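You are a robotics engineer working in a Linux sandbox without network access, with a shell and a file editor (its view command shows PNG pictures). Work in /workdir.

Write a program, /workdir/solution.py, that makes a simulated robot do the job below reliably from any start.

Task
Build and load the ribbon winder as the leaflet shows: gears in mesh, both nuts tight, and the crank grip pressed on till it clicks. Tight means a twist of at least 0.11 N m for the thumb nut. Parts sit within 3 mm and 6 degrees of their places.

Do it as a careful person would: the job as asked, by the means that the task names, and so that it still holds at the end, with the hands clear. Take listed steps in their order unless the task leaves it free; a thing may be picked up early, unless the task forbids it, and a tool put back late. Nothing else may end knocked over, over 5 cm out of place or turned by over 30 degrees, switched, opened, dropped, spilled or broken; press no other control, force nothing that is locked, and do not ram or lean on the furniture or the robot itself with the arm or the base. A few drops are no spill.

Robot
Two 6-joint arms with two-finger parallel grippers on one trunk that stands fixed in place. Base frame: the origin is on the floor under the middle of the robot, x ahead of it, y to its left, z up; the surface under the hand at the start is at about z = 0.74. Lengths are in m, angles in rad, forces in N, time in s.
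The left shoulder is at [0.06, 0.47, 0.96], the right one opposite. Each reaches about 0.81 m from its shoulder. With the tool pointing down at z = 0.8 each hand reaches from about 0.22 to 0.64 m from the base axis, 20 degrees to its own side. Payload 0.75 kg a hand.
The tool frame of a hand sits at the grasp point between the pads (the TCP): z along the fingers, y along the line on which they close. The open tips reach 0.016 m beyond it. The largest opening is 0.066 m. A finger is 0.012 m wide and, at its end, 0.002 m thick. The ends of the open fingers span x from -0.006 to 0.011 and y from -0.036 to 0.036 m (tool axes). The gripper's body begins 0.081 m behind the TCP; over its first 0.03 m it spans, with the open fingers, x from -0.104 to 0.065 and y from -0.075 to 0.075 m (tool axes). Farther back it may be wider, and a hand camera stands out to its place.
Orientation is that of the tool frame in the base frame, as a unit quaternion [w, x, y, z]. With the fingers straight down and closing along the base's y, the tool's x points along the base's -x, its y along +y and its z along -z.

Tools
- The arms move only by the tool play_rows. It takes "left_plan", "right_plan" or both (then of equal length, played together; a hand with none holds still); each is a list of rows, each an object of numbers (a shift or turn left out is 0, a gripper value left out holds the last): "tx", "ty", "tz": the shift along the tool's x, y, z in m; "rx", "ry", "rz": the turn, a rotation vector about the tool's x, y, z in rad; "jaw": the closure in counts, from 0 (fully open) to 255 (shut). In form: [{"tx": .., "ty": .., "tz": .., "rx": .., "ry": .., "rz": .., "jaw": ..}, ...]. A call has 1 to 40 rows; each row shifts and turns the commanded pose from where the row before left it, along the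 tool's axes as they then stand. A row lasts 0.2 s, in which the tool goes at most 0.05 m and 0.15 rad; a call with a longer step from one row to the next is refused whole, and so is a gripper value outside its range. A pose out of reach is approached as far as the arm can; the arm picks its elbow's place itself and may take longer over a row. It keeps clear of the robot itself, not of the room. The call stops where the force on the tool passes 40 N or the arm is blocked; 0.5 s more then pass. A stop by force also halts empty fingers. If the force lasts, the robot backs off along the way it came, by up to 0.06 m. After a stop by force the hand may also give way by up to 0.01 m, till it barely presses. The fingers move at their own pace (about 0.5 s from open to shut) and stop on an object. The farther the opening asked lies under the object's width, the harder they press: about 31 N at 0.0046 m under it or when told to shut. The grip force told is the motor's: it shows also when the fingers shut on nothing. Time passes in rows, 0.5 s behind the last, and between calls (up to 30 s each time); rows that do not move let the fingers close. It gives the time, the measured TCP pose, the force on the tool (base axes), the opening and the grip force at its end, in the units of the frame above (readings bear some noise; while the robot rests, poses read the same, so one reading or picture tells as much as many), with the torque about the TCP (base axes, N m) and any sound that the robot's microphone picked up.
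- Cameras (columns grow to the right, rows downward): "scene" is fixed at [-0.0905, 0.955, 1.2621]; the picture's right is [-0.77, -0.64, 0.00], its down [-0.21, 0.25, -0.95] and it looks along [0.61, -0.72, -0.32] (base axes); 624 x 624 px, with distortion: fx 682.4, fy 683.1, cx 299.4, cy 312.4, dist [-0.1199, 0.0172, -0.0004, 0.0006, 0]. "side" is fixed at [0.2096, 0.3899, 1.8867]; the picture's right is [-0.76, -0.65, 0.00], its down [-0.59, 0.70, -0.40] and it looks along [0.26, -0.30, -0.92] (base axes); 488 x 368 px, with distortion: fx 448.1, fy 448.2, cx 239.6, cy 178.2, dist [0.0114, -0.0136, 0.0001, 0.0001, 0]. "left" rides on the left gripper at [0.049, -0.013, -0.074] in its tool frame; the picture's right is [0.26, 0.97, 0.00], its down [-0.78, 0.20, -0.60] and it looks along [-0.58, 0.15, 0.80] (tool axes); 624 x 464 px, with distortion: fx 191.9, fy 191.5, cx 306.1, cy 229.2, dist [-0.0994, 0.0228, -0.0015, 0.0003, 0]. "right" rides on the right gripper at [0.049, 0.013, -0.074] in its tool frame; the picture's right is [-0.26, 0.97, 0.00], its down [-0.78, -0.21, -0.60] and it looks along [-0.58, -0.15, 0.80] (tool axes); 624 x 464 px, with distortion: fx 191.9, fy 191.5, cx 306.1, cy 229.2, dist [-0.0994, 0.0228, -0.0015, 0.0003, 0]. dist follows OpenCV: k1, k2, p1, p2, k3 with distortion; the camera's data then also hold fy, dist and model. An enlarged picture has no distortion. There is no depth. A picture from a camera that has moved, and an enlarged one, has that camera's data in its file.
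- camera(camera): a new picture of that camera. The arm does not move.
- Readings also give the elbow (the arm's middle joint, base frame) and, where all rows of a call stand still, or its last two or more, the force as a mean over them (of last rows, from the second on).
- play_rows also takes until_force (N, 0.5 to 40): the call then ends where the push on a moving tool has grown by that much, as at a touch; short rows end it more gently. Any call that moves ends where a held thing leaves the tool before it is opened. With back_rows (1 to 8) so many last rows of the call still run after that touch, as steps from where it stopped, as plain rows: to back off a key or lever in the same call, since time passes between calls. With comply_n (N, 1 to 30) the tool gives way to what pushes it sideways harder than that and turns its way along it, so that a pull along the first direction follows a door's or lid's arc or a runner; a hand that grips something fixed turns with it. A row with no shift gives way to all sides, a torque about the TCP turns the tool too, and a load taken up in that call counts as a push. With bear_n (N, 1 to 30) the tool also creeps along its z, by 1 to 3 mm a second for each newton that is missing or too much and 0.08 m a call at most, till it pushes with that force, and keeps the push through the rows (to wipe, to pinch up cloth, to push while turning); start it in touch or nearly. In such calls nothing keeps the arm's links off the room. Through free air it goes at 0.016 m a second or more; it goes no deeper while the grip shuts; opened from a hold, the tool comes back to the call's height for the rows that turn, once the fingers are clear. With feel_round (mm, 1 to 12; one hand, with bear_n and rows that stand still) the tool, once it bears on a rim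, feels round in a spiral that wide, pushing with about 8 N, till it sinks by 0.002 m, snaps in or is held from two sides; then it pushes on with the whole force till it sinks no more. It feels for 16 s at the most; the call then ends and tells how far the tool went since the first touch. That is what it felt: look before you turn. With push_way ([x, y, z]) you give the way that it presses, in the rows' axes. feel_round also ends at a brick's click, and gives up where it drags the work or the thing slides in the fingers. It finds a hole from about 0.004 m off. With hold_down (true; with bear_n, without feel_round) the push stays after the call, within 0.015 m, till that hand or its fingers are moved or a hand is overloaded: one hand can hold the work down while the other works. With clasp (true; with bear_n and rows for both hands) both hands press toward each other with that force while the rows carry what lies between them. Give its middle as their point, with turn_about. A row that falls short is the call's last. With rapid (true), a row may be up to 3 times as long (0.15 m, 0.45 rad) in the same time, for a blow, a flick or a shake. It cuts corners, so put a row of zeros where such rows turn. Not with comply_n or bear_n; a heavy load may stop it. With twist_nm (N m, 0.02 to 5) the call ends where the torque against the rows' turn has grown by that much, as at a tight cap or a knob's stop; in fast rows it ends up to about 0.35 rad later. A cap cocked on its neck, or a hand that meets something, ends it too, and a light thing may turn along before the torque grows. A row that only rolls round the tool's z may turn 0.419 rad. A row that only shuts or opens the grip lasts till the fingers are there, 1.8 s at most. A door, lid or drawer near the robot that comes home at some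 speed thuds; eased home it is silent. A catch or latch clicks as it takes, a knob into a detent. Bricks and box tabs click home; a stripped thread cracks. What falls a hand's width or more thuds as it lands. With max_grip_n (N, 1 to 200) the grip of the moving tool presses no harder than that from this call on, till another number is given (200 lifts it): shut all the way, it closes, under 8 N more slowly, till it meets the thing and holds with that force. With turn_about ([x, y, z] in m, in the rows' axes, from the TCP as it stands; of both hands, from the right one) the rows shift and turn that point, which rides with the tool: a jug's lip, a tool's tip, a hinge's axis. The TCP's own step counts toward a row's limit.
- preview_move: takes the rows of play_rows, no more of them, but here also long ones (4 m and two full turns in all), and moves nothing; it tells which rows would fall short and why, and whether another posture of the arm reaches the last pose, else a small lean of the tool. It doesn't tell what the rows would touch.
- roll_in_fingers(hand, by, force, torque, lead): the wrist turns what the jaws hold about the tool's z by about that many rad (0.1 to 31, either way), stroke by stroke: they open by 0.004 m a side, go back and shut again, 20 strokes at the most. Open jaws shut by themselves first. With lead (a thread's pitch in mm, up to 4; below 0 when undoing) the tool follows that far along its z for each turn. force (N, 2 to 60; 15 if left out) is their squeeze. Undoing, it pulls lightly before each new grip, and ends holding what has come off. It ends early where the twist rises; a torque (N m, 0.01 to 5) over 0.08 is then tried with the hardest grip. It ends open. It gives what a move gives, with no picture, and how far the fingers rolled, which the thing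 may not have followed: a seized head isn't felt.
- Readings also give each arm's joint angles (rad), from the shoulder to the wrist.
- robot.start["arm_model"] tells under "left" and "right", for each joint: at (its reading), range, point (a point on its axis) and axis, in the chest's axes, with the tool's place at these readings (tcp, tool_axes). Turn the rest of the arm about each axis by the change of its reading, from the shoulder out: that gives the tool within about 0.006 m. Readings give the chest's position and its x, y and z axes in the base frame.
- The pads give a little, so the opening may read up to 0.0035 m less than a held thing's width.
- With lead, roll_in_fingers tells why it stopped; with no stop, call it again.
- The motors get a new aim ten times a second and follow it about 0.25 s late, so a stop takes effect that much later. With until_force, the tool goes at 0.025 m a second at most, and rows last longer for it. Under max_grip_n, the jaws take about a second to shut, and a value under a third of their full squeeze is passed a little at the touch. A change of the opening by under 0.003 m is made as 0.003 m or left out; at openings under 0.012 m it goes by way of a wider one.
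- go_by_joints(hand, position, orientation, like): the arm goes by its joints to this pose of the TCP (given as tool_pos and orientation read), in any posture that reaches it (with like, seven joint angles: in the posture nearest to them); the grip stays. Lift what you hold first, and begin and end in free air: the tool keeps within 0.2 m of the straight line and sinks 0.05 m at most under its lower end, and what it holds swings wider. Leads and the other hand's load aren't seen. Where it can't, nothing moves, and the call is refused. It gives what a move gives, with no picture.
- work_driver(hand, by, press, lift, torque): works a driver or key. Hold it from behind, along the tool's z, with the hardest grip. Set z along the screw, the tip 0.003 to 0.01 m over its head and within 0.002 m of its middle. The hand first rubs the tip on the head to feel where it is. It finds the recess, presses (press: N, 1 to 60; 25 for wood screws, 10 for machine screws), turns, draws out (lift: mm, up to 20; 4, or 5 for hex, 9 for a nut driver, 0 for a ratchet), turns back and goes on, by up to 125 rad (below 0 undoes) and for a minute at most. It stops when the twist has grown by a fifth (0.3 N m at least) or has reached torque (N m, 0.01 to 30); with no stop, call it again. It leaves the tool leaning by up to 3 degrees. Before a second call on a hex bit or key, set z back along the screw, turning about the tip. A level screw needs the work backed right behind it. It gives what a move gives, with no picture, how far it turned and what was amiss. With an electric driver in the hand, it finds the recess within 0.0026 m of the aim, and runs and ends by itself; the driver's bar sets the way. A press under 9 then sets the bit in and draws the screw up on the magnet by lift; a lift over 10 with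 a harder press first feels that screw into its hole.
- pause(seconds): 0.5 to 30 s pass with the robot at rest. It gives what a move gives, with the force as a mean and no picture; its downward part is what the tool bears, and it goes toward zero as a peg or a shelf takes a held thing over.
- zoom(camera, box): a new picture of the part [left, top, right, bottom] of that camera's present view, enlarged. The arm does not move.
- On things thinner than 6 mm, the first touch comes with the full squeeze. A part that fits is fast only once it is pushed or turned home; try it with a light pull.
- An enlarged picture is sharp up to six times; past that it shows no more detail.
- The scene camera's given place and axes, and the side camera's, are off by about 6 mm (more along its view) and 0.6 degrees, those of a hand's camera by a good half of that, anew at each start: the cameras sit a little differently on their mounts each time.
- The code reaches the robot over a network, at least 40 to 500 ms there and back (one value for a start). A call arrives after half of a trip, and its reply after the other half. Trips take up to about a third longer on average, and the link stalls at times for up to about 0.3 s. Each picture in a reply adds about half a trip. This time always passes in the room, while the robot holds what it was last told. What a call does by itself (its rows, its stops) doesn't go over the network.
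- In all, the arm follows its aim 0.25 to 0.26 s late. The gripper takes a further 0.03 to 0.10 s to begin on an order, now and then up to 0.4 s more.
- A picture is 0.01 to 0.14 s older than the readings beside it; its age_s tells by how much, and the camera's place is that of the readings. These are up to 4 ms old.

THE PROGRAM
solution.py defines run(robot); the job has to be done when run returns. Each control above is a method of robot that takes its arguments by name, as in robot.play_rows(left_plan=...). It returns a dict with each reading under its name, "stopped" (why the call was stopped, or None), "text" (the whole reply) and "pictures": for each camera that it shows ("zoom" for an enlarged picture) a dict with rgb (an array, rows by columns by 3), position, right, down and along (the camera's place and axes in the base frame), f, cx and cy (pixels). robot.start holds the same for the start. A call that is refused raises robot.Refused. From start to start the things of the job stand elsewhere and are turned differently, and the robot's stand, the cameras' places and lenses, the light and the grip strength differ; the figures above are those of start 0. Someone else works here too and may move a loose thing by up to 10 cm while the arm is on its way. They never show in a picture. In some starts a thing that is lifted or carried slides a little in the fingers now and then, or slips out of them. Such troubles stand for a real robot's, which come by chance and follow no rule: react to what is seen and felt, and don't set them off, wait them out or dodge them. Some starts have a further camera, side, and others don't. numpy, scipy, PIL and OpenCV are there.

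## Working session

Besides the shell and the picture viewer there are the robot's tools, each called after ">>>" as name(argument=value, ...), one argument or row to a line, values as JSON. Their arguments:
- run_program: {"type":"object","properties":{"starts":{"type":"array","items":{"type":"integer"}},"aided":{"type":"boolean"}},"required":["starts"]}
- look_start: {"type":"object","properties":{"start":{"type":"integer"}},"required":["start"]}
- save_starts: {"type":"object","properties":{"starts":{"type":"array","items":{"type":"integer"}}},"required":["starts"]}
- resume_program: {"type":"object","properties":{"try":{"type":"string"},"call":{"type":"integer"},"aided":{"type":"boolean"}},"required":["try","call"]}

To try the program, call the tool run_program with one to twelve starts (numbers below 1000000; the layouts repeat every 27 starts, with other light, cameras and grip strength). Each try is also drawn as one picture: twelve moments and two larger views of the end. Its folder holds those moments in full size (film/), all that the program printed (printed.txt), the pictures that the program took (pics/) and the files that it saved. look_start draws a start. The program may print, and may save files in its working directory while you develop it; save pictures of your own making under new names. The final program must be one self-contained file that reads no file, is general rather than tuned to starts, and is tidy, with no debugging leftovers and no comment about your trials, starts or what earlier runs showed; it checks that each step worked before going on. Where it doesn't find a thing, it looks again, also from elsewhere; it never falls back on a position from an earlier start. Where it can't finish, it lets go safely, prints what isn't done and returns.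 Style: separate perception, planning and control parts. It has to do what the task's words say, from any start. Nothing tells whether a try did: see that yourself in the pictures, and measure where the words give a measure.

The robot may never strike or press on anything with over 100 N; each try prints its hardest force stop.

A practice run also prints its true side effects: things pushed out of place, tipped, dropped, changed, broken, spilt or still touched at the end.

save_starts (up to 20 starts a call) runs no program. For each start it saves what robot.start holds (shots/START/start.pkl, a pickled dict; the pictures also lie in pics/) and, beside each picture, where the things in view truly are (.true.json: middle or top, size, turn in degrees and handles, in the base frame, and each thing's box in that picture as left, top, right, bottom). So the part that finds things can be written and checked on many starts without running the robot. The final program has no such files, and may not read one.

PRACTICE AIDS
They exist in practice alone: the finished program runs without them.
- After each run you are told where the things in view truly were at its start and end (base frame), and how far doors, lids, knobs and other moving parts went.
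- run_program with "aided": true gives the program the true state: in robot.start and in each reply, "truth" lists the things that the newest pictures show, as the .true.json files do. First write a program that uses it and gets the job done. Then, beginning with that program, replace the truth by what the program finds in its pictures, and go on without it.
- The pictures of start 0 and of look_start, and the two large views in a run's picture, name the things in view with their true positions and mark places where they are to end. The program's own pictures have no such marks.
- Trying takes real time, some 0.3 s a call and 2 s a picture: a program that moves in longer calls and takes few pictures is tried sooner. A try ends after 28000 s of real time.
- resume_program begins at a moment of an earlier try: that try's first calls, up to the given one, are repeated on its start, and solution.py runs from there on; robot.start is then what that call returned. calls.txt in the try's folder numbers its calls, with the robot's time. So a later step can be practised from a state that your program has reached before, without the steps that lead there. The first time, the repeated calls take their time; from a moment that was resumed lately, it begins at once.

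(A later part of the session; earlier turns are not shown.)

View /tmp/a.png

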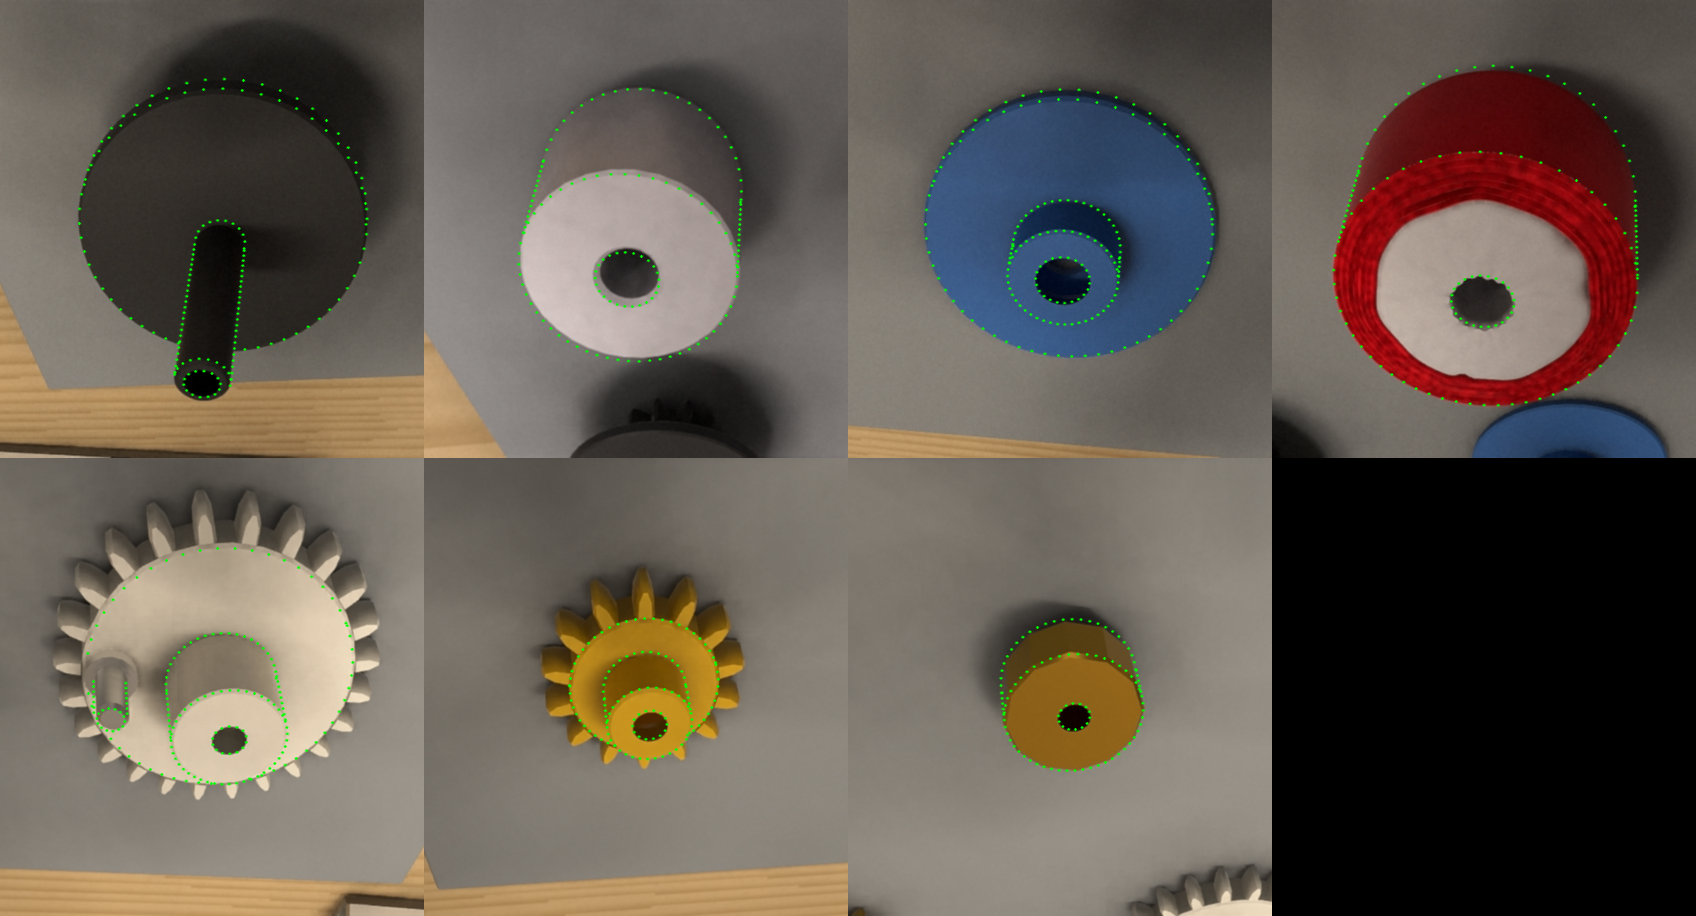

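```bash
cd /workdir; ls; ls dev src runs; wc -l src/*.py dev/*.py; cat src/00_head.py src/10_arm.py
```

```text
dev
pics
runs
shots
solution.py
src
start0
dev:
build.sh
cal1.py
cal2.py
cmds.py
dims.py
e2.py
e3.py
e4.py
e5.py
e6.py
e7.py
fing.py
fing2.py
geo.py
geo2.py
kin.py
load.py
logger.py
sheet.py
t.py
t2.py
t3.py
vis.py

runs:
002_start0
003_start0
004_start1
004_start6
005_start13
005_start3
005_start6
005_start7
006_start13
007_start0
007_start1
007_start10
007_start2
007_start3
007_start4
007_start5
007_start7
007_start8
007_start9
008_start1
008_start4
009_start1
009_start4

src:
00_head.py
10_arm.py
20_shapes.py
30_view.py
35_calib.py
40_fit.py
50_plan.py
60_control.py
  107 src/00_head.py
  128 src/10_arm.py
   87 src/20_shapes.py
  129 src/30_view.py
  145 src/35_calib.py
   27 src/40_fit.py
   10 src/50_plan.py
  159 src/60_control.py
   59 dev/cal1.py
   42 dev/cal2.py
   11 dev/cmds.py
   40 dev/dims.py
   24 dev/e2.py
   25 dev/e3.py
   25 dev/e4.py
   16 dev/e5.py
   45 dev/e6.py
   13 dev/e7.py
   61 dev/fing.py
   65 dev/fing2.py
   49 dev/geo.py
   23 dev/geo2.py
   92 dev/kin.py
   51 dev/load.py
   12 dev/logger.py
   14 dev/sheet.py
    4 dev/t.py
   33 dev/t2.py
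   16 dev/t3.py
   27 dev/vis.py
 1539 total
"""Builds and loads the ribbon winder.

The file has five parts: geometry and models, perception, planning, control and the job itself.
Lengths are in metres unless a table says millimetres; poses are 4 x 4 matrices in the base frame.
"""
import itertools
from dataclasses import dataclass

import cv2
import numpy as np
from scipy import ndimage
from scipy.spatial.transform import Rotation

MM = 0.001
DEG = np.pi / 180
UP = np.array([0.0, 0.0, 1.0])
SIDES = {"right": -1, "left": 1}


class Trouble(Exception):
    """A step that did not work out."""


# ======================================================================================
# Geometry
# ======================================================================================

def rot(vector):
    return cv2.Rodrigues(np.asarray(vector, float))[0]


def rotvec(matrix):
    return Rotation.from_matrix(matrix).as_rotvec()


def ry(angle):
    c, s = np.cos(angle), np.sin(angle)
    return np.array([[c, 0, s], [0, 1, 0], [-s, 0, c]])


def rz(angle):
    c, s = np.cos(angle), np.sin(angle)
    return np.array([[c, -s, 0], [s, c, 0], [0, 0, 1]])


def frame(axes=np.eye(3), origin=(0, 0, 0)):
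    pose = np.eye(4)
    pose[:3, :3], pose[:3, 3] = axes, origin
    return pose


def shift(x, y, z):
    return frame(origin=(x, y, z))


def inv(pose):
    return frame(pose[:3, :3].T, -pose[:3, :3].T @ pose[:3, 3])


def apply(pose, points):
    return np.asarray(points) @ pose[:3, :3].T + pose[:3, 3]


def twisted(pose, twist):
    """The pose turned about its own origin by twist[:3] and moved by twist[3:], in base axes."""
    return frame(rot(twist[:3]) @ pose[:3, :3], pose[:3, 3] + twist[3:])


def twist_between(start, end):
    return np.r_[rotvec(end[:3, :3] @ start[:3, :3].T), end[:3, 3] - start[:3, 3]]


def raised(pose, height):
    return shift(0, 0, height) @ pose


def norm(vectors):
    return np.linalg.norm(vectors, axis=-1)


def unit(vectors):
    return vectors / (norm(vectors)[..., None] + 1e-12)


def wrap(angle):
    return (angle + np.pi) % (2 * np.pi) - np.pi


def bearing(vector):
    return np.arctan2(vector[1], vector[0])


def yaw_of(pose):
    return bearing(pose[:3, 0])


def lean_of(pose):
    return np.arccos(np.clip(pose[2, 2], -1, 1))


def turn_onto(start, end):
    """The least rotation that takes one unit vector to another."""
    axis = np.cross(start, end)
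    if norm(axis) < 1e-9:
        axis = 1e-9 * np.cross(start, [0.6, 0.8, 0])
    return rot(axis / norm(axis) * np.arctan2(norm(axis), start @ end))


# ======================================================================================
# Model of an arm and its gripper
# ======================================================================================

UPPER_ARM = np.array([0.06, 0.0, 0.3])
FOREARM = 0.3
HAND = 0.1997
JOINT_AXES = (2, 1, 1, 2, 1, 2)
JOINT_RANGE = np.array([[-2.9, 2.9], [-1.7, 1.15], [0.3, 3.0], [-2.9, 2.9], [-1.75, 2.1], [-2.9, 2.9]])
FULL_GAP = 0.066
TIP = 0.016
PINCH = np.array([0.0036, 0.0, TIP])


class ArmModel:
    """Kinematics of one arm, with the joint offsets and the camera mount found by calibration."""

    def __init__(self, side, start):
        self.side = side
        self.signs = np.array([-1, 1, 1, -1, 1, -1]) if side == "left" else np.ones(6)
        self.shoulder = np.add(start["chest position"], start["arm_model"][side]["point"][1])
        picture = start["pictures"][side]
        axes = Rotation.from_matrix(np.transpose([picture[key] for key in ("right", "down", "along")]))
        self.given_mount = inv(self.read_pose(start)) @ frame(axes.as_matrix(), picture["position"])
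        self.errors = np.zeros(12)
        self.tint = np.zeros(2)

    @property
    def offsets(self):
        return self.errors[:6]

    @property
    def mount(self):
        return twisted(self.given_mount, self.errors[6:])

    def links(self, q):
        steps = (frame(rz(q[0]), self.shoulder), frame(ry(q[1])), frame(ry(q[2]), UPPER_ARM),
                 frame(rz(q[3]), FOREARM * UP), frame(ry(q[4])), frame(rz(q[5]), HAND * UP))
        return list(itertools.accumulate(steps, np.matmul))

    def forward(self, q):
        return self.links(q)[-1]

    def screws(self, q, point):
        """The twist about the point that each joint gives, as the columns of a matrix."""
        return np.array([np.r_[link[:3, axis], np.cross(link[:3, axis], point - link[:3, 3])]
                         for link, axis in zip(self.links(q), JOINT_AXES)]).T

    def inverse(self, pose):
        """The joint angles, elbow up, that give the pose; None if it is out of reach."""
        wrist = pose[:3, 3] - HAND * pose[:3, 2] - self.shoulder
        upper, crook = norm(UPPER_ARM), np.arctan2(UPPER_ARM[0], UPPER_ARM[2])
        cosine = (wrist @ wrist - upper ** 2 - FOREARM ** 2) / (2 * upper * FOREARM)
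        if abs(cosine) > 1:
            return None
        bend = np.arccos(cosine)
        waist = bearing(wrist)
        shoulder = (np.arctan2(norm(wrist[:2]), wrist[2]) - crook
                    - np.arctan2(FOREARM * np.sin(bend), upper + FOREARM * cosine))
        rest = (rz(waist) @ ry(shoulder + bend + crook)).T @ pose[:3, :3]
        return np.array([waist, shoulder, bend + crook, bearing(rest[:, 2]), lean_of(rest),
                         np.arctan2(rest[2, 1], -rest[2, 0])])

    def read_pose(self, reply):
        w, x, y, z = reply[self.side + "_orientation"]
        return frame(Rotation.from_quat([x, y, z, w]).as_matrix(), reply[self.side + "_tool_pos"])

    def read_joints(self, reply):
        return np.array(reply[self.side + "_joint angles"])[[0, 1, 3, 4, 5, 6]] * self.signs

    def true_pose(self, reply):
        """Where the tool really is when the motors read as in the reply."""
        q = self.read_joints(reply)
        return self.forward(q + self.offsets) @ inv(self.forward(q)) @ self.read_pose(reply)


def finger_ridges(back, gap, sign):
    """The four corners of a finger's section, so far behind its tip, in the tool frame."""
    low, high = -1.28 * MM - 0.358 * back, 8.58 * MM + 0.199 * back
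    inner, outer = gap / 2 - 0.07 * MM + 0.1 * back, gap / 2 + 1.82 * MM + 0.443 * back
    return np.array([[x, sign * y, TIP - back] for x, y in
                     ((low, inner), (high, inner), (high, outer), (low, outer))])


class Hull:
    """A convex body between two four-cornered sections."""

    def __init__(self, front, back):
        self.corners = np.vstack([front, back])
        faces = [front, back] + [np.array([front[i - 1], front[i], back[i]]) for i in range(4)]
        normals = unit(np.array([np.cross(face[1] - face[0], face[2] - face[0]) for face in faces]))
        anchors = np.array([face[0] for face in faces])
        self.normals = normals * np.sign(np.sum(normals * (anchors - self.corners.mean(0)), 1))[:, None]
        self.levels = np.sum(self.normals * anchors, 1)

    @classmethod
    def box(cls, xs, ys, zs):
        ring = ((xs[0], ys[0]), (xs[1], ys[0]), (xs[1], ys[1]), (xs[0], ys[1]))
        return cls(*(np.array([[x, y, z] for x, y in ring]) for z in zs))

    def distance(self, points):
        """A lower bound of each point's distance from the body, below zero inside it."""
        return (points @ self.normals.T - self.levels).max(-1)

    def entry(self, eye, rays, margin):
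        """How far each ray goes till it meets the body; infinite if it misses."""
        rate = rays @ self.normals.T
        with np.errstate(divide="ignore", invalid="ignore"):
            reach = (self.levels + margin - self.normals @ eye) / rate
        near, far = np.where(rate < 0, reach, 0).max(-1), np.where(rate >= 0, reach, np.inf).min(-1)
        return np.where(near < far, near, np.inf)


def finger_hulls(gap):
    hulls = []
    for sign in (1, -1):
        hulls.append(Hull(finger_ridges(0, gap, sign), finger_ridges(0.06, gap, sign)))
        knuckle = [finger_ridges(back, gap, sign) for back in (0.045, 0.097)]
        knuckle[0][1:3, 0] += 0.002
        knuckle[1][1:3, 0] += 0.006
        hulls.append(Hull(*knuckle))
    return hulls


BODY_HULLS = [Hull.box((-0.104, 0.065), (-0.075, 0.075), (-0.16, -0.081)),
              Hull.box((0.03, 0.068), (-0.032, 0.032), (-0.09, -0.068))]
```

```bash
cd /workdir; cat src/20_shapes.py src/30_view.py
```

```text
# ======================================================================================
# Models of the things
# ======================================================================================

class Shape:
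    """A thing made of upright cylinders, with the edges that it shows. Given in millimetres.

    solids: (radius, bottom, top, x, y); rims: (radius, height, x, y); paths: polylines.
    """

    def __init__(self, solids=(), rims=(), paths=(), step=2.5):
        self.solids = np.array([(*solid, 0, 0)[:5] for solid in solids], float).reshape(-1, 5) * MM
        self.step = step * MM
        points, tangents = [], []
        for radius, height, x, y in ((*rim, 0, 0)[:4] for rim in rims):
            angles = np.linspace(0, 2 * np.pi, int(np.clip(2 * np.pi * radius / step, 14, 56)), endpoint=False)
            ring = np.c_[np.cos(angles), np.sin(angles), 0 * angles]
            points.append((ring * radius + [x, y, height]) * MM)
            tangents.append(np.cross(UP, ring))
        for path in paths:
            for start, end in itertools.pairwise(np.array(path, float) * MM):
                line, along = self.segment(start, end)
                points.append(line)
                tangents.append(along)
        self.points, self.tangents = np.vstack(points), np.vstack(tangents)

    def segment(self, start, end):
        count = max(1, round(norm(end - start) / self.step))
        shares = (np.arange(count)[:, None] + 0.5) / count
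        return start + (end - start) * shares, np.tile(unit(end - start), (count, 1))

    def edges(self, eye):
        """Points and tangents of the edges that show from the eye, all in the shape's own frame."""
        pieces = [(self.points, self.tangents)]
        for radius, bottom, top, x, y in self.solids:
            toward = eye[:2] - (x, y)
            if top - bottom > 4 * MM and norm(toward) > 1.5 * radius:
                for angle in bearing(toward) + np.array([1, -1]) * np.arccos(radius / norm(toward)):
                    foot = np.array([x + radius * np.cos(angle), y + radius * np.sin(angle), 0])
                    pieces.append(self.segment(foot + (bottom + MM) * UP, foot + (top - MM) * UP))
        points, tangents = (np.vstack(column) for column in zip(*pieces))
        shown = ~self.hides(points, eye, -0.15 * MM)
        return points[shown], tangents[shown]

    def hides(self, points, eye, margin):
        """Which of the points a solid, grown by the margin, hides from the eye."""
        radius, bottom, top = self.solids[:, :3].T
        way = (eye - points)[:, None]
        start = points[:, None, :2] - self.solids[:, 3:]
        a = np.sum(way[..., :2] ** 2, -1) + 1e-12
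        b = np.sum(way[..., :2] * start, -1)
        root = np.sqrt(np.maximum(b * b - a * (np.sum(start ** 2, -1) - (radius + margin) ** 2), 0))
        levels = np.array([bottom - margin - points[:, 2:], top + margin - points[:, 2:]]) / (way[..., 2] + 1e-12)
        enter = np.maximum(np.maximum((-b - root) / a, levels.min(0)), 0)
        leave = np.minimum(np.minimum((-b + root) / a, levels.max(0)), 1)
        return (enter < leave).any(1)


def rectangle(length, width, height):
    return [(x * length / 2, y * width / 2, height) for x, y in ((-1, -1), (1, -1), (1, 1), (-1, 1), (-1, -1))]


BOARD_SIZE = (259.3, 229.3, 14)
PLATE_SIZE = (223.9, 98.9, 9.6)
BOARD = Shape(paths=[rectangle(*BOARD_SIZE)], step=10)
PLATE = Shape(paths=[rectangle(*PLATE_SIZE)], step=8)


CRANK_X, IDLER_X, SPINDLE_X, SUPPLY_X = 72.4, 24.4, -6.1, -77.0
BASE = Shape(
    solids=[(7, 9.6, 13, x) for x in (CRANK_X, IDLER_X, SPINDLE_X)]
    + [(3, 13, 37.5, CRANK_X), (2.5, 37.5, 46.5, CRANK_X), (3, 13, 30, IDLER_X), (3, 13, 76.5, SPINDLE_X),
       (2.5, 76.5, 85, SPINDLE_X), (9, 9.6, 35, SUPPLY_X), (26, 35, 38, SUPPLY_X), (4.5, 38, 69, SUPPLY_X),
       (2.5, 9.6, 69, -40.5, -38)],
    rims=[(7, 13, x) for x in (CRANK_X, IDLER_X, SPINDLE_X)] + [(26, 38, SUPPLY_X), (26, 35, SUPPLY_X)],
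    paths=[rectangle(*PLATE_SIZE)], step=3.5)
PIN_X = 22.0
LARGE_GEAR = Shape(solids=[(32, 2, 6), (26.3, 0, 8), (11, 8, 24), (5, 8, 10, PIN_X), (3, 10, 22, PIN_X)],
                   rims=[(26.3, 8), (11, 8), (11, 24), (3.25, 24), (2.5, 22, PIN_X)], step=1.5)
SMALL_GEAR = Shape(solids=[(19.6, 2, 6), (14.4, 0, 8), (8, 8, 18)], rims=[(14.4, 8), (8, 8), (8, 18), (3.25, 18)], step=1.5)
SPINDLE = Shape(solids=[(14.5, 2, 6), (28.5, 22, 25), (5, 25, 63)],
                rims=[(28.5, 22), (28.5, 25), (5, 25), (5, 62), (3.25, 63)], step=1.5)
CORE = Shape(solids=[(20.3, 0, 25)], rims=[(20.3, 0), (20.3, 25), (6, 25)], step=1.5)
FLANGE = Shape(solids=[(28.5, 0, 3), (10.8, 3, 12)], rims=[(28.5, 0), (28.5, 3), (10.8, 3), (10.8, 12), (5.3, 12)], step=1.5)
ROLL = Shape(solids=[(28.5, 0, 25)], rims=[(28.5, 0), (28.5, 25), (6, 25)], step=1.5)
NUT = Shape(solids=[(7, 0, 4), (12.3, 4, 13)], rims=[(12.3, 4), (12.3, 13), (2.8, 13)], step=1.5)

# ======================================================================================
# Perception: pictures and edges
# ======================================================================================

class View:
    """A picture from a hand's camera, with the readings of the moment."""

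    def __init__(self, picture, model, reply):
        self.model, self.reply = model, reply
        self.gap = reply[model.side + "_finger_gap"]
        self.image = cv2.GaussianBlur(picture["rgb"].astype(np.float32), (0, 0), 0.6)
        self.size = np.array(self.image.shape[1::-1])
        self.focal = np.array([picture["f"], picture.get("fy", picture["f"])])
        self.centre = np.array([picture["cx"], picture["cy"]]) - 0.5
        self.distortion = np.array(picture.get("dist", np.zeros(5)), float)
        self.finger_depth = None
        self.update()

    def update(self):
        """Takes over the arm's present calibration."""
        self.tool = self.model.true_pose(self.reply)
        self.pose = self.tool @ self.model.mount
        self.eye = self.pose[:3, 3]

    def project(self, points):
        local = (points - self.eye) @ self.pose[:3, :3]
        flat = local[..., :2] / np.maximum(local[..., 2:], np.maximum(1e-4, norm(local)[..., None] / 3))
        x, y = flat[..., 0], flat[..., 1]
        k1, k2, p1, p2, k3 = self.distortion
        r2 = x * x + y * y
        gain = 1 + r2 * (k1 + r2 * (k2 + r2 * k3))
        return np.stack([x * gain + 2 * p1 * x * y + p2 * (r2 + 2 * x * x),
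                         y * gain + 2 * p2 * x * y + p1 * (r2 + 2 * y * y)], -1) * self.focal + self.centre

    def rays(self, pixels):
        """Unit rays through the pixels, in the camera's axes."""
        flat = ((pixels - self.centre) / self.focal).reshape(-1, 1, 2)
        flat = cv2.undistortPointsIter(flat, np.eye(3), self.distortion, None, None, (3, 12, 1e-5))[:, 0]
        return unit(np.c_[flat, np.ones(len(flat))]).reshape(*pixels.shape[:-1], 3)

    def sample(self, pixels, image=None, mode=cv2.INTER_LINEAR):
        image = self.image if image is None else image
        grid = pixels.reshape(len(pixels), -1, 2).astype(np.float32)
        values = cv2.remap(image, grid, None, mode, borderMode=cv2.BORDER_REPLICATE)
        return values.reshape(pixels.shape[:-1] + image.shape[2:])

    def clear(self, pixels, distance):
        """Which pixels lie in the picture with no finger nearer than the distance."""
        if self.finger_depth is None:
            mount = self.model.mount
            grid = np.dstack(np.meshgrid(*(np.arange(0.0, size + 2, 3) for size in self.size)))
            rays = self.rays(grid) @ mount[:3, :3].T
            depth = np.min([hull.entry(mount[:3, 3], rays, 0.5 * MM) for hull in finger_hulls(self.gap)], 0)
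            depth[rays[..., 2] < -0.05] = 0
            self.finger_depth = cv2.erode(np.minimum(depth, 9).astype(np.float32), np.ones((3, 3)))
        inside = np.all((pixels > 2) & (pixels < self.size - 3), -1)
        return inside & (self.sample(pixels / 3, self.finger_depth, cv2.INTER_NEAREST) > distance)

    def sees(self, points):
        return self.clear(self.project(points), norm(points - self.eye))

    def tints(self):
        """Per pixel: the logarithms of green over red and of blue over red, and the brightness."""
        logs = np.log(self.image + 4)
        return np.dstack([logs[..., 1:] - logs[..., :1] - self.model.tint, self.image.max(2)]).astype(np.float32)


@dataclass
class Matches:
    """Edge points of a model against the edges found beside them in one picture."""
    rows: np.ndarray       # pixels that each point moves across its edge, per twist of the model
    misses: np.ndarray     # pixels from each point to the edge found
    weights: np.ndarray    # zero where no edge was found
    pixels: np.ndarray

    def normal_equations(self, tolerance):
        weights = self.weights / (1 + (self.misses / tolerance) ** 2) / tolerance ** 2
        return self.rows.T @ (self.rows * weights[:, None]), self.rows.T @ (weights * self.misses)

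    def support(self, tolerance):
        """How many of the points lie on an edge."""
        return np.sum(self.weights * np.exp(-0.5 * (self.misses / tolerance) ** 2))


def shown_edges(view, shape, pose, others=(), behind_fingers=True):
    """The model's edge points that the view shows: places, pixels and edge normals in the picture."""
    points, tangents = shape.edges(apply(inv(pose), view.eye))
    points, tangents = apply(pose, points), tangents @ pose[:3, :3].T
    pixels = view.project(points)
    along = view.project(points + 0.1 * MM * tangents) - pixels
    keep = np.ones(len(points), bool)
    if behind_fingers and len(points):
        keep = view.clear(pixels, norm(points - view.eye) + 3 * MM)
    for other, place in others:
        keep &= ~other.hides(apply(inv(place), points), apply(inv(place), view.eye), 0.7 * MM)
    return points[keep], pixels[keep], unit(along[keep] @ [[0, 1], [-1, 0]])


def match_edges(view, shape, pose, reach, others=(), region=None, behind_fingers=True):
    """Looks across each shown edge point, so many pixels either way, for the best edge.

    With a region (a picture of values from 0 to 1) only its border counts.
    """
    points, pixels, normals = shown_edges(view, shape, pose, others, behind_fingers)
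    if not len(points):
        return Matches(np.zeros((0, 6)), np.zeros(0), np.zeros(0), pixels)
    step = 0.5 if reach < 8 else 1.0
    offsets = np.arange(-reach - 2, reach + 2.01, step)
    line = pixels[:, None] + normals[:, None] * offsets[:, None]
    colours = view.sample(line)
    strength = norm(ndimage.gaussian_filter1d(colours, 0.6 / step, 1, order=1, mode="nearest")) / step
    contrast = strength / (2 * np.sqrt(colours.mean(2) + 8))
    merit = np.sqrt(contrast) * np.exp(-0.5 * (offsets / (0.7 * reach)) ** 2)
    merit[:, 1:-1] *= (strength[:, 1:-1] >= strength[:, :-2]) & (strength[:, 1:-1] >= strength[:, 2:])
    merit[:, abs(offsets) > reach] = 0
    if behind_fingers:
        merit *= view.clear(line, norm(points - view.eye)[:, None] + 3 * MM)
    if region is not None:
        drop = view.sample(line - 2 * normals[:, None], region) - view.sample(line + 2 * normals[:, None], region)
        merit *= drop ** 2 * (drop > 0.3)
    index, best = np.arange(len(points)), np.clip(merit.argmax(1), 1, len(offsets) - 2)
    before, peak, after = (strength[index, best + side] for side in (-1, 0, 1))
    misses = offsets[best] + step * np.clip((after - before) / (2 * (2 * peak - before - after) + 1e-6), -1, 1)
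    weights = (merit[index, best] > 0) * np.clip((contrast[index, best] - 0.1) / 0.4, 0, 1)
    moved = view.project(points[:, None] + 0.1 * MM * np.eye(3)) - pixels[:, None]
    slopes = np.einsum("nij,nj->ni", moved, normals) / (0.1 * MM)
    return Matches(np.c_[np.cross(points - pose[:3, 3], slopes), slopes], misses, weights, pixels)
```

```bash
cd /workdir; cat src/35_calib.py src/40_fit.py src/50_plan.py src/60_control.py
```

```text
# ======================================================================================
# Perception: calibration of the arms on the fingers, the two boards and the base plate
# ======================================================================================

TABLE_GUESS = 0.74
WORK_AREA = ((0.22, 0.76), (-0.58, 0.52))
WOOD_TINT = np.array([-0.15, -0.41])
ERROR_SPREAD = np.r_[np.array([1, 1, 1, 3, 3, 5]) * DEG, [0.35 * DEG] * 3, np.array([4, 3, 6]) * MM]
READING_SPREAD = np.r_[[0.05 * DEG] * 3, [0.25 * MM] * 3]


def ramp(values, low, high):
    return np.clip((values - low) / (high - low), 0, 1).astype(np.float32)


def ground_grid(height, step, area=WORK_AREA):
    xs, ys = (np.arange(low, high, step) for low, high in area)
    return np.dstack([*np.meshgrid(xs, ys, indexing="ij"), np.full((len(xs), len(ys)), height)])


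def balance_white(model, views):
    """Finds the camera's colour cast from the wood, which fills most of the work area."""
    grid = ground_grid(TABLE_GUESS, 0.01, ((0.24, 0.42), (-0.5, 0.5)))
    model.tint = np.zeros(2)
    wood = np.vstack([view.sample(view.project(grid), view.tints())[view.sees(grid)] for view in views])
    unclipped = wood[:, 2] <= max(245, np.percentile(wood[:, 2], 20))
    model.tint = np.median(wood[unclipped, :2], 0) - WOOD_TINT


def surface_regions(view):
    """Pictures of how much each pixel looks like the grey boards and like the teal plate."""
    green, blue, bright = view.tints().transpose(2, 0, 1)
    teal = ramp(green, 0.15, 0.3) * ramp(blue - green, 0.3, 0.2)
    return {BOARD: ramp(blue, -0.26, -0.14) * ramp(green, 0.25, 0.12) * ramp(bright, 55, 80), PLATE: teal}


def finger_outline(gap):
    paths = []
    for sign in (1, -1):
        tip, near, far = (finger_ridges(back, gap, sign) / MM for back in (0, 0.022, 0.03))
        trim = np.array([0.6, 0, 0])
        paths += [path[::sign] for path in ([near[2], tip[2]], [tip[1] - trim, tip[0] + trim], [tip[0], far[0]])]
    return Shape(paths=paths, step=1.0)


def mount_rows(view, point):
    """The twist about the point that the camera gets from each error of its mount."""
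    axes = view.tool[:3, :3]
    return np.block([[axes, np.zeros((3, 3))], [np.cross(axes.T, point - view.eye).T, axes]])


def finger_equations(view, reach):
    """Normal equations for the camera's mount, from the outline of the open fingers."""
    bright = view.image.max(2)
    _, labels = cv2.connectedComponents((bright > 0.6 * np.median(bright[:40])).astype(np.uint8), connectivity=4)
    fingers = (labels != 1 + np.bincount(labels[:40].ravel())[1:].argmax()).astype(np.float32)
    matches = match_edges(view, finger_outline(view.gap), view.tool, reach, region=fingers, behind_fingers=False)
    matrix, vector = matches.normal_equations(max(0.4, reach / 4))
    rows = -mount_rows(view, view.tool[:3, 3])
    return rows.T @ matrix @ rows, rows.T @ vector, matches.support(1.0) / len(matches.misses)


def calibrate_mount(view):
    """Fits the camera's mount to a picture of the open fingers; True if it fits."""
    prior = np.diag(ERROR_SPREAD[6:] ** -2)
    for reach in (60, 50, 40, 25, 15, 8, 5, 3, 3, 3):
        matrix, vector, share = finger_equations(view, reach)
        view.model.errors[6:] += np.linalg.solve(matrix + prior, vector - prior @ view.model.errors[6:])
        view.update()
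    return share > 0.7


def guess_slab(views, regions, shape, size, yaws, side=0):
    """The rough pose of a board or of the plate, from where the views show its colour."""
    step = 0.005
    grid = ground_grid(TABLE_GUESS + size[2] * MM, step)
    votes, total = np.zeros((2,) + grid.shape[:2])
    for view, region in zip(views, regions):
        weight = view.sees(grid) / norm(grid - view.eye) ** 3
        votes += weight * view.sample(view.project(grid), region[shape])
        total += weight
    evidence = ((2 * votes - total) / (total + 1e-6)).astype(np.float32)
    offsets = ground_grid(0, step, ((-0.2, 0.2 + step / 2),) * 2)
    best = []
    for yaw in yaws:
        inside = np.all(abs(offsets @ rz(yaw))[..., :2] < np.array(size[:2]) * MM / 2, -1)
        score = cv2.filter2D(evidence, -1, inside.astype(np.float32), borderType=cv2.BORDER_CONSTANT) / inside.sum()
        score[grid[..., 1] * side < 0] = -1
        best.append((score.max(), yaw, *grid.reshape(-1, 3)[score.argmax(), :2]))
    score, yaw, x, y = max(best)
    if score < -0.2:
        raise Trouble("a board or the winder's base is not in sight")
    return frame(rz(yaw), (x, y, TABLE_GUESS))


def loosened(matrix, vector, spread):
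    """Normal equations of a twist that is itself uncertain by the spread."""
    gain = np.linalg.inv(np.eye(6) + matrix * spread ** 2)
    return gain @ matrix, gain @ vector


def calibrate_arms(models, finger_views, views):
    """Fits both arms' errors and the poses of the boards and the plate to the survey.

    Gives these poses (gear board, spool board, plate), each with its origin on the table.
    """
    regions = [surface_regions(view) for view in views]
    shapes = (BOARD, BOARD, PLATE)
    poses = [guess_slab(views, regions, BOARD, BOARD_SIZE, np.arange(-24, 25, 4) * DEG, side) for side in (-1, 1)]
    poses.append(guess_slab(views, regions, PLATE, PLATE_SIZE, np.arange(0, 180, 6) * DEG))
    first = {model: 12 * index for index, model in enumerate(models)}
    spread = np.r_[ERROR_SPREAD, ERROR_SPREAD, [0.5, 0.1, 0.1] * 3, 0.01]
    for reach in (30, 30, 25, 20, 15, 10, 7, 5, 3, 3, 2, 2):
        matrix = np.diag(spread ** -2.0)
        vector = -matrix @ np.r_[models[0].errors, models[1].errors, np.zeros(9), poses[0][2, 3] - TABLE_GUESS]
        for view in finger_views:
            part = slice(first[view.model] + 6, first[view.model] + 12)
            own_matrix, own_vector, _ = finger_equations(view, 3)
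            matrix[part, part] += own_matrix
            vector[part] += own_vector
        found = dict.fromkeys(models, 0)
        for (view, region), (index, pose) in itertools.product(zip(views, regions), enumerate(poses)):
            matches = match_edges(view, shapes[index], pose, reach, region=region[shapes[index]])
            found[view.model] += matches.support(0.7)
            model, origin = view.model, pose[:3, 3]
            rows = np.zeros((6, 34))
            rows[:, first[model]:first[model] + 12] = -np.c_[
                model.screws(model.read_joints(view.reply) + model.offsets, origin), mount_rows(view, origin)]
            rows[[2, 3, 4, 5], [24 + 3 * index, 25 + 3 * index, 26 + 3 * index, 33]] = 1
            own_matrix, own_vector = loosened(*matches.normal_equations(max(0.4, reach / 4)), READING_SPREAD)
            matrix += rows.T @ own_matrix @ rows
            vector += rows.T @ own_vector
        change = np.linalg.solve(matrix, vector)
        for model in models:
            model.errors += change[first[model]:first[model] + 12]
        poses = [twisted(pose, np.r_[0, 0, change[24 + 3 * index:27 + 3 * index], change[33]])
                 for index, pose in enumerate(poses)]
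        for view in finger_views + views:
            view.update()
    if min(found.values()) < 200:
        raise Trouble("the arms could not be calibrated on the boards")
    calibrate_arms.debug = found, np.sqrt(np.diag(np.linalg.inv(matrix)))
    return poses


# ======================================================================================
# Perception: poses of things
# ======================================================================================

def spread_of(turn=0.0, lean=0.0, side=0.0, height=0.0):
    """How far a pose may be off, in degrees and millimetres, as a twist in base axes."""
    return np.maximum([lean * DEG, lean * DEG, turn * DEG, side * MM, side * MM, height * MM], 1e-7)


def pixels_per_metre(view, pose):
    return view.focal[0] / norm(pose[:3, 3] - view.eye)


def refine(views, shape, guess, spread, reaches=(2.5, 1.5, 1.0, 0.7, 0.5, 0.5), others=(), start=None):
    """Fits a pose to the edges in the views, looking so many millimetres round the model each time."""
    pose = guess if start is None else start
    for reach in reaches:
        matrix = np.diag(spread ** -2.0)
        vector = matrix @ twist_between(pose, guess)
        for view in views:
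            pixels = max(1.5, reach * MM * pixels_per_metre(view, pose))
            own_matrix, own_vector = match_edges(view, shape, pose, pixels, others).normal_equations(max(0.6, pixels / 3))
            matrix, vector = matrix + own_matrix / 3, vector + own_vector / 3
        pose = twisted(pose, np.linalg.solve(matrix, vector))
    return pose


# ======================================================================================
# Planning
# ======================================================================================

def hand_pose(point, yaw, tilt=0.0):
    """The tool with its fingertips about the point, tilted outward along the heading."""
    axes = rz(yaw) @ ry(np.pi - tilt)
    return frame(axes, np.asarray(point) - axes @ PINCH)


# ======================================================================================
# Control
# ======================================================================================

ROW_SHIFT, ROW_TURN = 0.048, 0.145
JOINT_DRAG = np.array([0.004, 0.02, 0.01, 0.007, 0.01, 0.005])


class Link:
    """The robot, with its newest readings."""

    def __init__(self, robot):
        self.robot, self.reply = robot, robot.start

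    def call(self, name, **arguments):
        try:
            reply = getattr(self.robot, name)(**arguments)
        except self.robot.Refused as refusal:
            raise Trouble(f"{name} was refused: {refusal}") from None
        if "time_s" in reply:
            self.reply = reply
        return reply


def eased(count):
    """Shares of a way for so many rows at full speed, with a gentle start and end."""
    steps = np.r_[0.4, np.ones(max(0, count - 1)), 0.5, 0.2] if count > 1 else np.array([0.7, 0.3])
    return np.cumsum(steps) / steps.sum()


def between(start, end, share):
    return twisted(start, twist_between(start, end) * share)


class Arm:
    """Moves one arm to true poses.

    Each joint trails its command by a sag and, against its motion, by a drag. Both are added to the
    command, and both are learnt from where the joint comes to rest.
    """

    def __init__(self, link, side):
        self.link, self.side = link, side
        self.model = ArmModel(side, link.reply)
        self.command = self.model.read_pose(link.reply)
        self.lag = np.c_[np.zeros(6), JOINT_DRAG]
        self.doubt = np.array([np.diag([drag, 0.3 * drag]) ** 2 for drag in JOINT_DRAG])

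    @property
    def pose(self):
        return self.model.true_pose(self.link.reply)

    @property
    def joints(self):
        return self.solve(self.pose)

    @property
    def gap(self):
        return self.link.reply[self.side + "_finger_gap"]

    def solve(self, pose):
        q = self.model.inverse(pose)
        if q is None:
            raise Trouble(f"the {self.side} arm cannot reach that far")
        return q

    def play(self, commands, jaw=None, **options):
        """Sends commanded poses as rows; gives the last reply."""
        rows = []
        for target in commands:
            start, whole = self.command, twist_between(self.command, target)
            count = int(max(norm(whole[:3]) / ROW_TURN, norm(whole[3:]) / ROW_SHIFT)) + 1
            for share in np.arange(1, count + 1) / count:
                pose = between(start, target, share)
                step = inv(self.command) @ pose
                values = np.r_[step[:3, 3], rotvec(step[:3, :3])].tolist()
                rows.append(dict(zip(("tx", "ty", "tz", "rx", "ry", "rz"), values)))
                self.command = pose
        if jaw is not None:
            rows[0]["jaw"] = jaw
        for first in range(0, len(rows), 40):
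            reply = self.link.call("play_rows", **{self.side + "_plan": rows[first:first + 40]}, **options)
            if reply["stopped"]:
                self.resync()
                break
        return reply

    def resync(self):
        """Takes up the command anew after the robot has changed it by itself."""
        self.command = self.model.read_pose(self.link.reply)
        self.doubt[:, 0, 0] += JOINT_DRAG ** 2

    def follow(self, path, free=True, **options):
        """Follows true joint angles. In free air the arm learns from where it ends."""
        start = self.joints
        steps = np.diff(np.vstack([start, *path]), axis=0)
        way, commands = np.zeros(6), []
        for q, step in zip(path, steps):
            way = np.where(abs(step) > 5e-5, np.sign(step), way)
            commands.append(q - self.model.offsets + self.lag[:, 0] + self.lag[:, 1] * way)
        commands += [commands[-1], commands[-1] - self.lag[:, 1] * way]
        reply = self.play([self.model.forward(q) for q in commands], **options)
        if reply["stopped"]:
            raise Trouble(f"the {self.side} arm was stopped: {reply['stopped']}")
        if free:
            self.learn(start, path[-1], way)

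    def learn(self, start, aim, way):
        travel = norm(aim[:3] - start[:3]) + 0.3 * norm(aim[3:] - start[3:])
        for joint, (miss, moved) in enumerate(zip(aim - self.joints, self.joints - start)):
            drag, doubt = JOINT_DRAG[joint], self.doubt[joint]
            doubt += np.diag([0.05 + travel, 0.02 + 0.2 * travel]) ** 2 * drag ** 2 / 4
            if abs(moved) > 0.001 or abs(miss) > 0.001:
                row = np.array([1, way[joint]])
                gain = doubt @ row / (row @ doubt @ row + 0.0008 ** 2)
                self.lag[joint] += gain * miss
                self.lag[joint, 1] = np.clip(self.lag[joint, 1], 0.3 * drag, 2 * drag)
                doubt -= np.outer(gain, row @ doubt)

    def line(self, pose, step=0.015, **options):
        """Goes straight to the pose, so far in each row."""
        start, whole = self.pose, twist_between(self.pose, pose)
        count = int(max(norm(whole[3:]) / step, norm(whole[:3]) / (5 * step))) + 1
        self.follow([self.solve(between(start, pose, share)) for share in eased(count)], **options)

    def swing(self, pose, pace=1.0, **options):
        """Goes to the pose by the joints, the fingertips changing their height evenly."""
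        start, end = self.joints, self.solve(pose)
        heights = apply(self.pose, PINCH)[2], apply(pose, PINCH)[2]
        rough = [self.model.forward(q) for q in np.linspace(start, end, 9)]
        lengths = sum(norm(twist_between(a, b).reshape(2, 3)) for a, b in itertools.pairwise(rough))
        path = []
        for share in eased(int(max(lengths / [0.12, 0.035]) / pace) + 1):
            q = start + (end - start) * share
            passed = self.model.forward(q)
            level = self.model.inverse(raised(passed, np.interp(share, (0, 1), heights) - apply(passed, PINCH)[2]))
            path.append(q if level is None or abs(level - q).max() > 0.5 else level)
        self.follow(path, **options)

    def settle(self, pose, point=PINCH, within=0.5 * MM, tries=4):
        """Corrects till the point of the tool stands where the pose has it, most closely sideways."""
        for _ in range(tries):
            miss = apply(pose, point) - apply(self.pose, point)
            if norm(miss * [1, 1, 0.3]) < within:
                return
            self.line(pose, 0.005)

    def jaws(self, gap, **options):
        """Opens the fingers to the gap; at zero they shut on what is between them."""
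        self.play([self.command], jaw=int(round(255 * (1 - np.clip(gap / FULL_GAP, 0, 1)))), **options)

    def look(self):
        return View(self.link.call("camera", camera=self.side)["pictures"][self.side], self.model, self.link.reply)

    def zoom(self, box):
        reply = self.link.call("zoom", camera=self.side, box=[int(side) for side in box])
        return View(reply["pictures"]["zoom"], self.model, self.link.reply)
```

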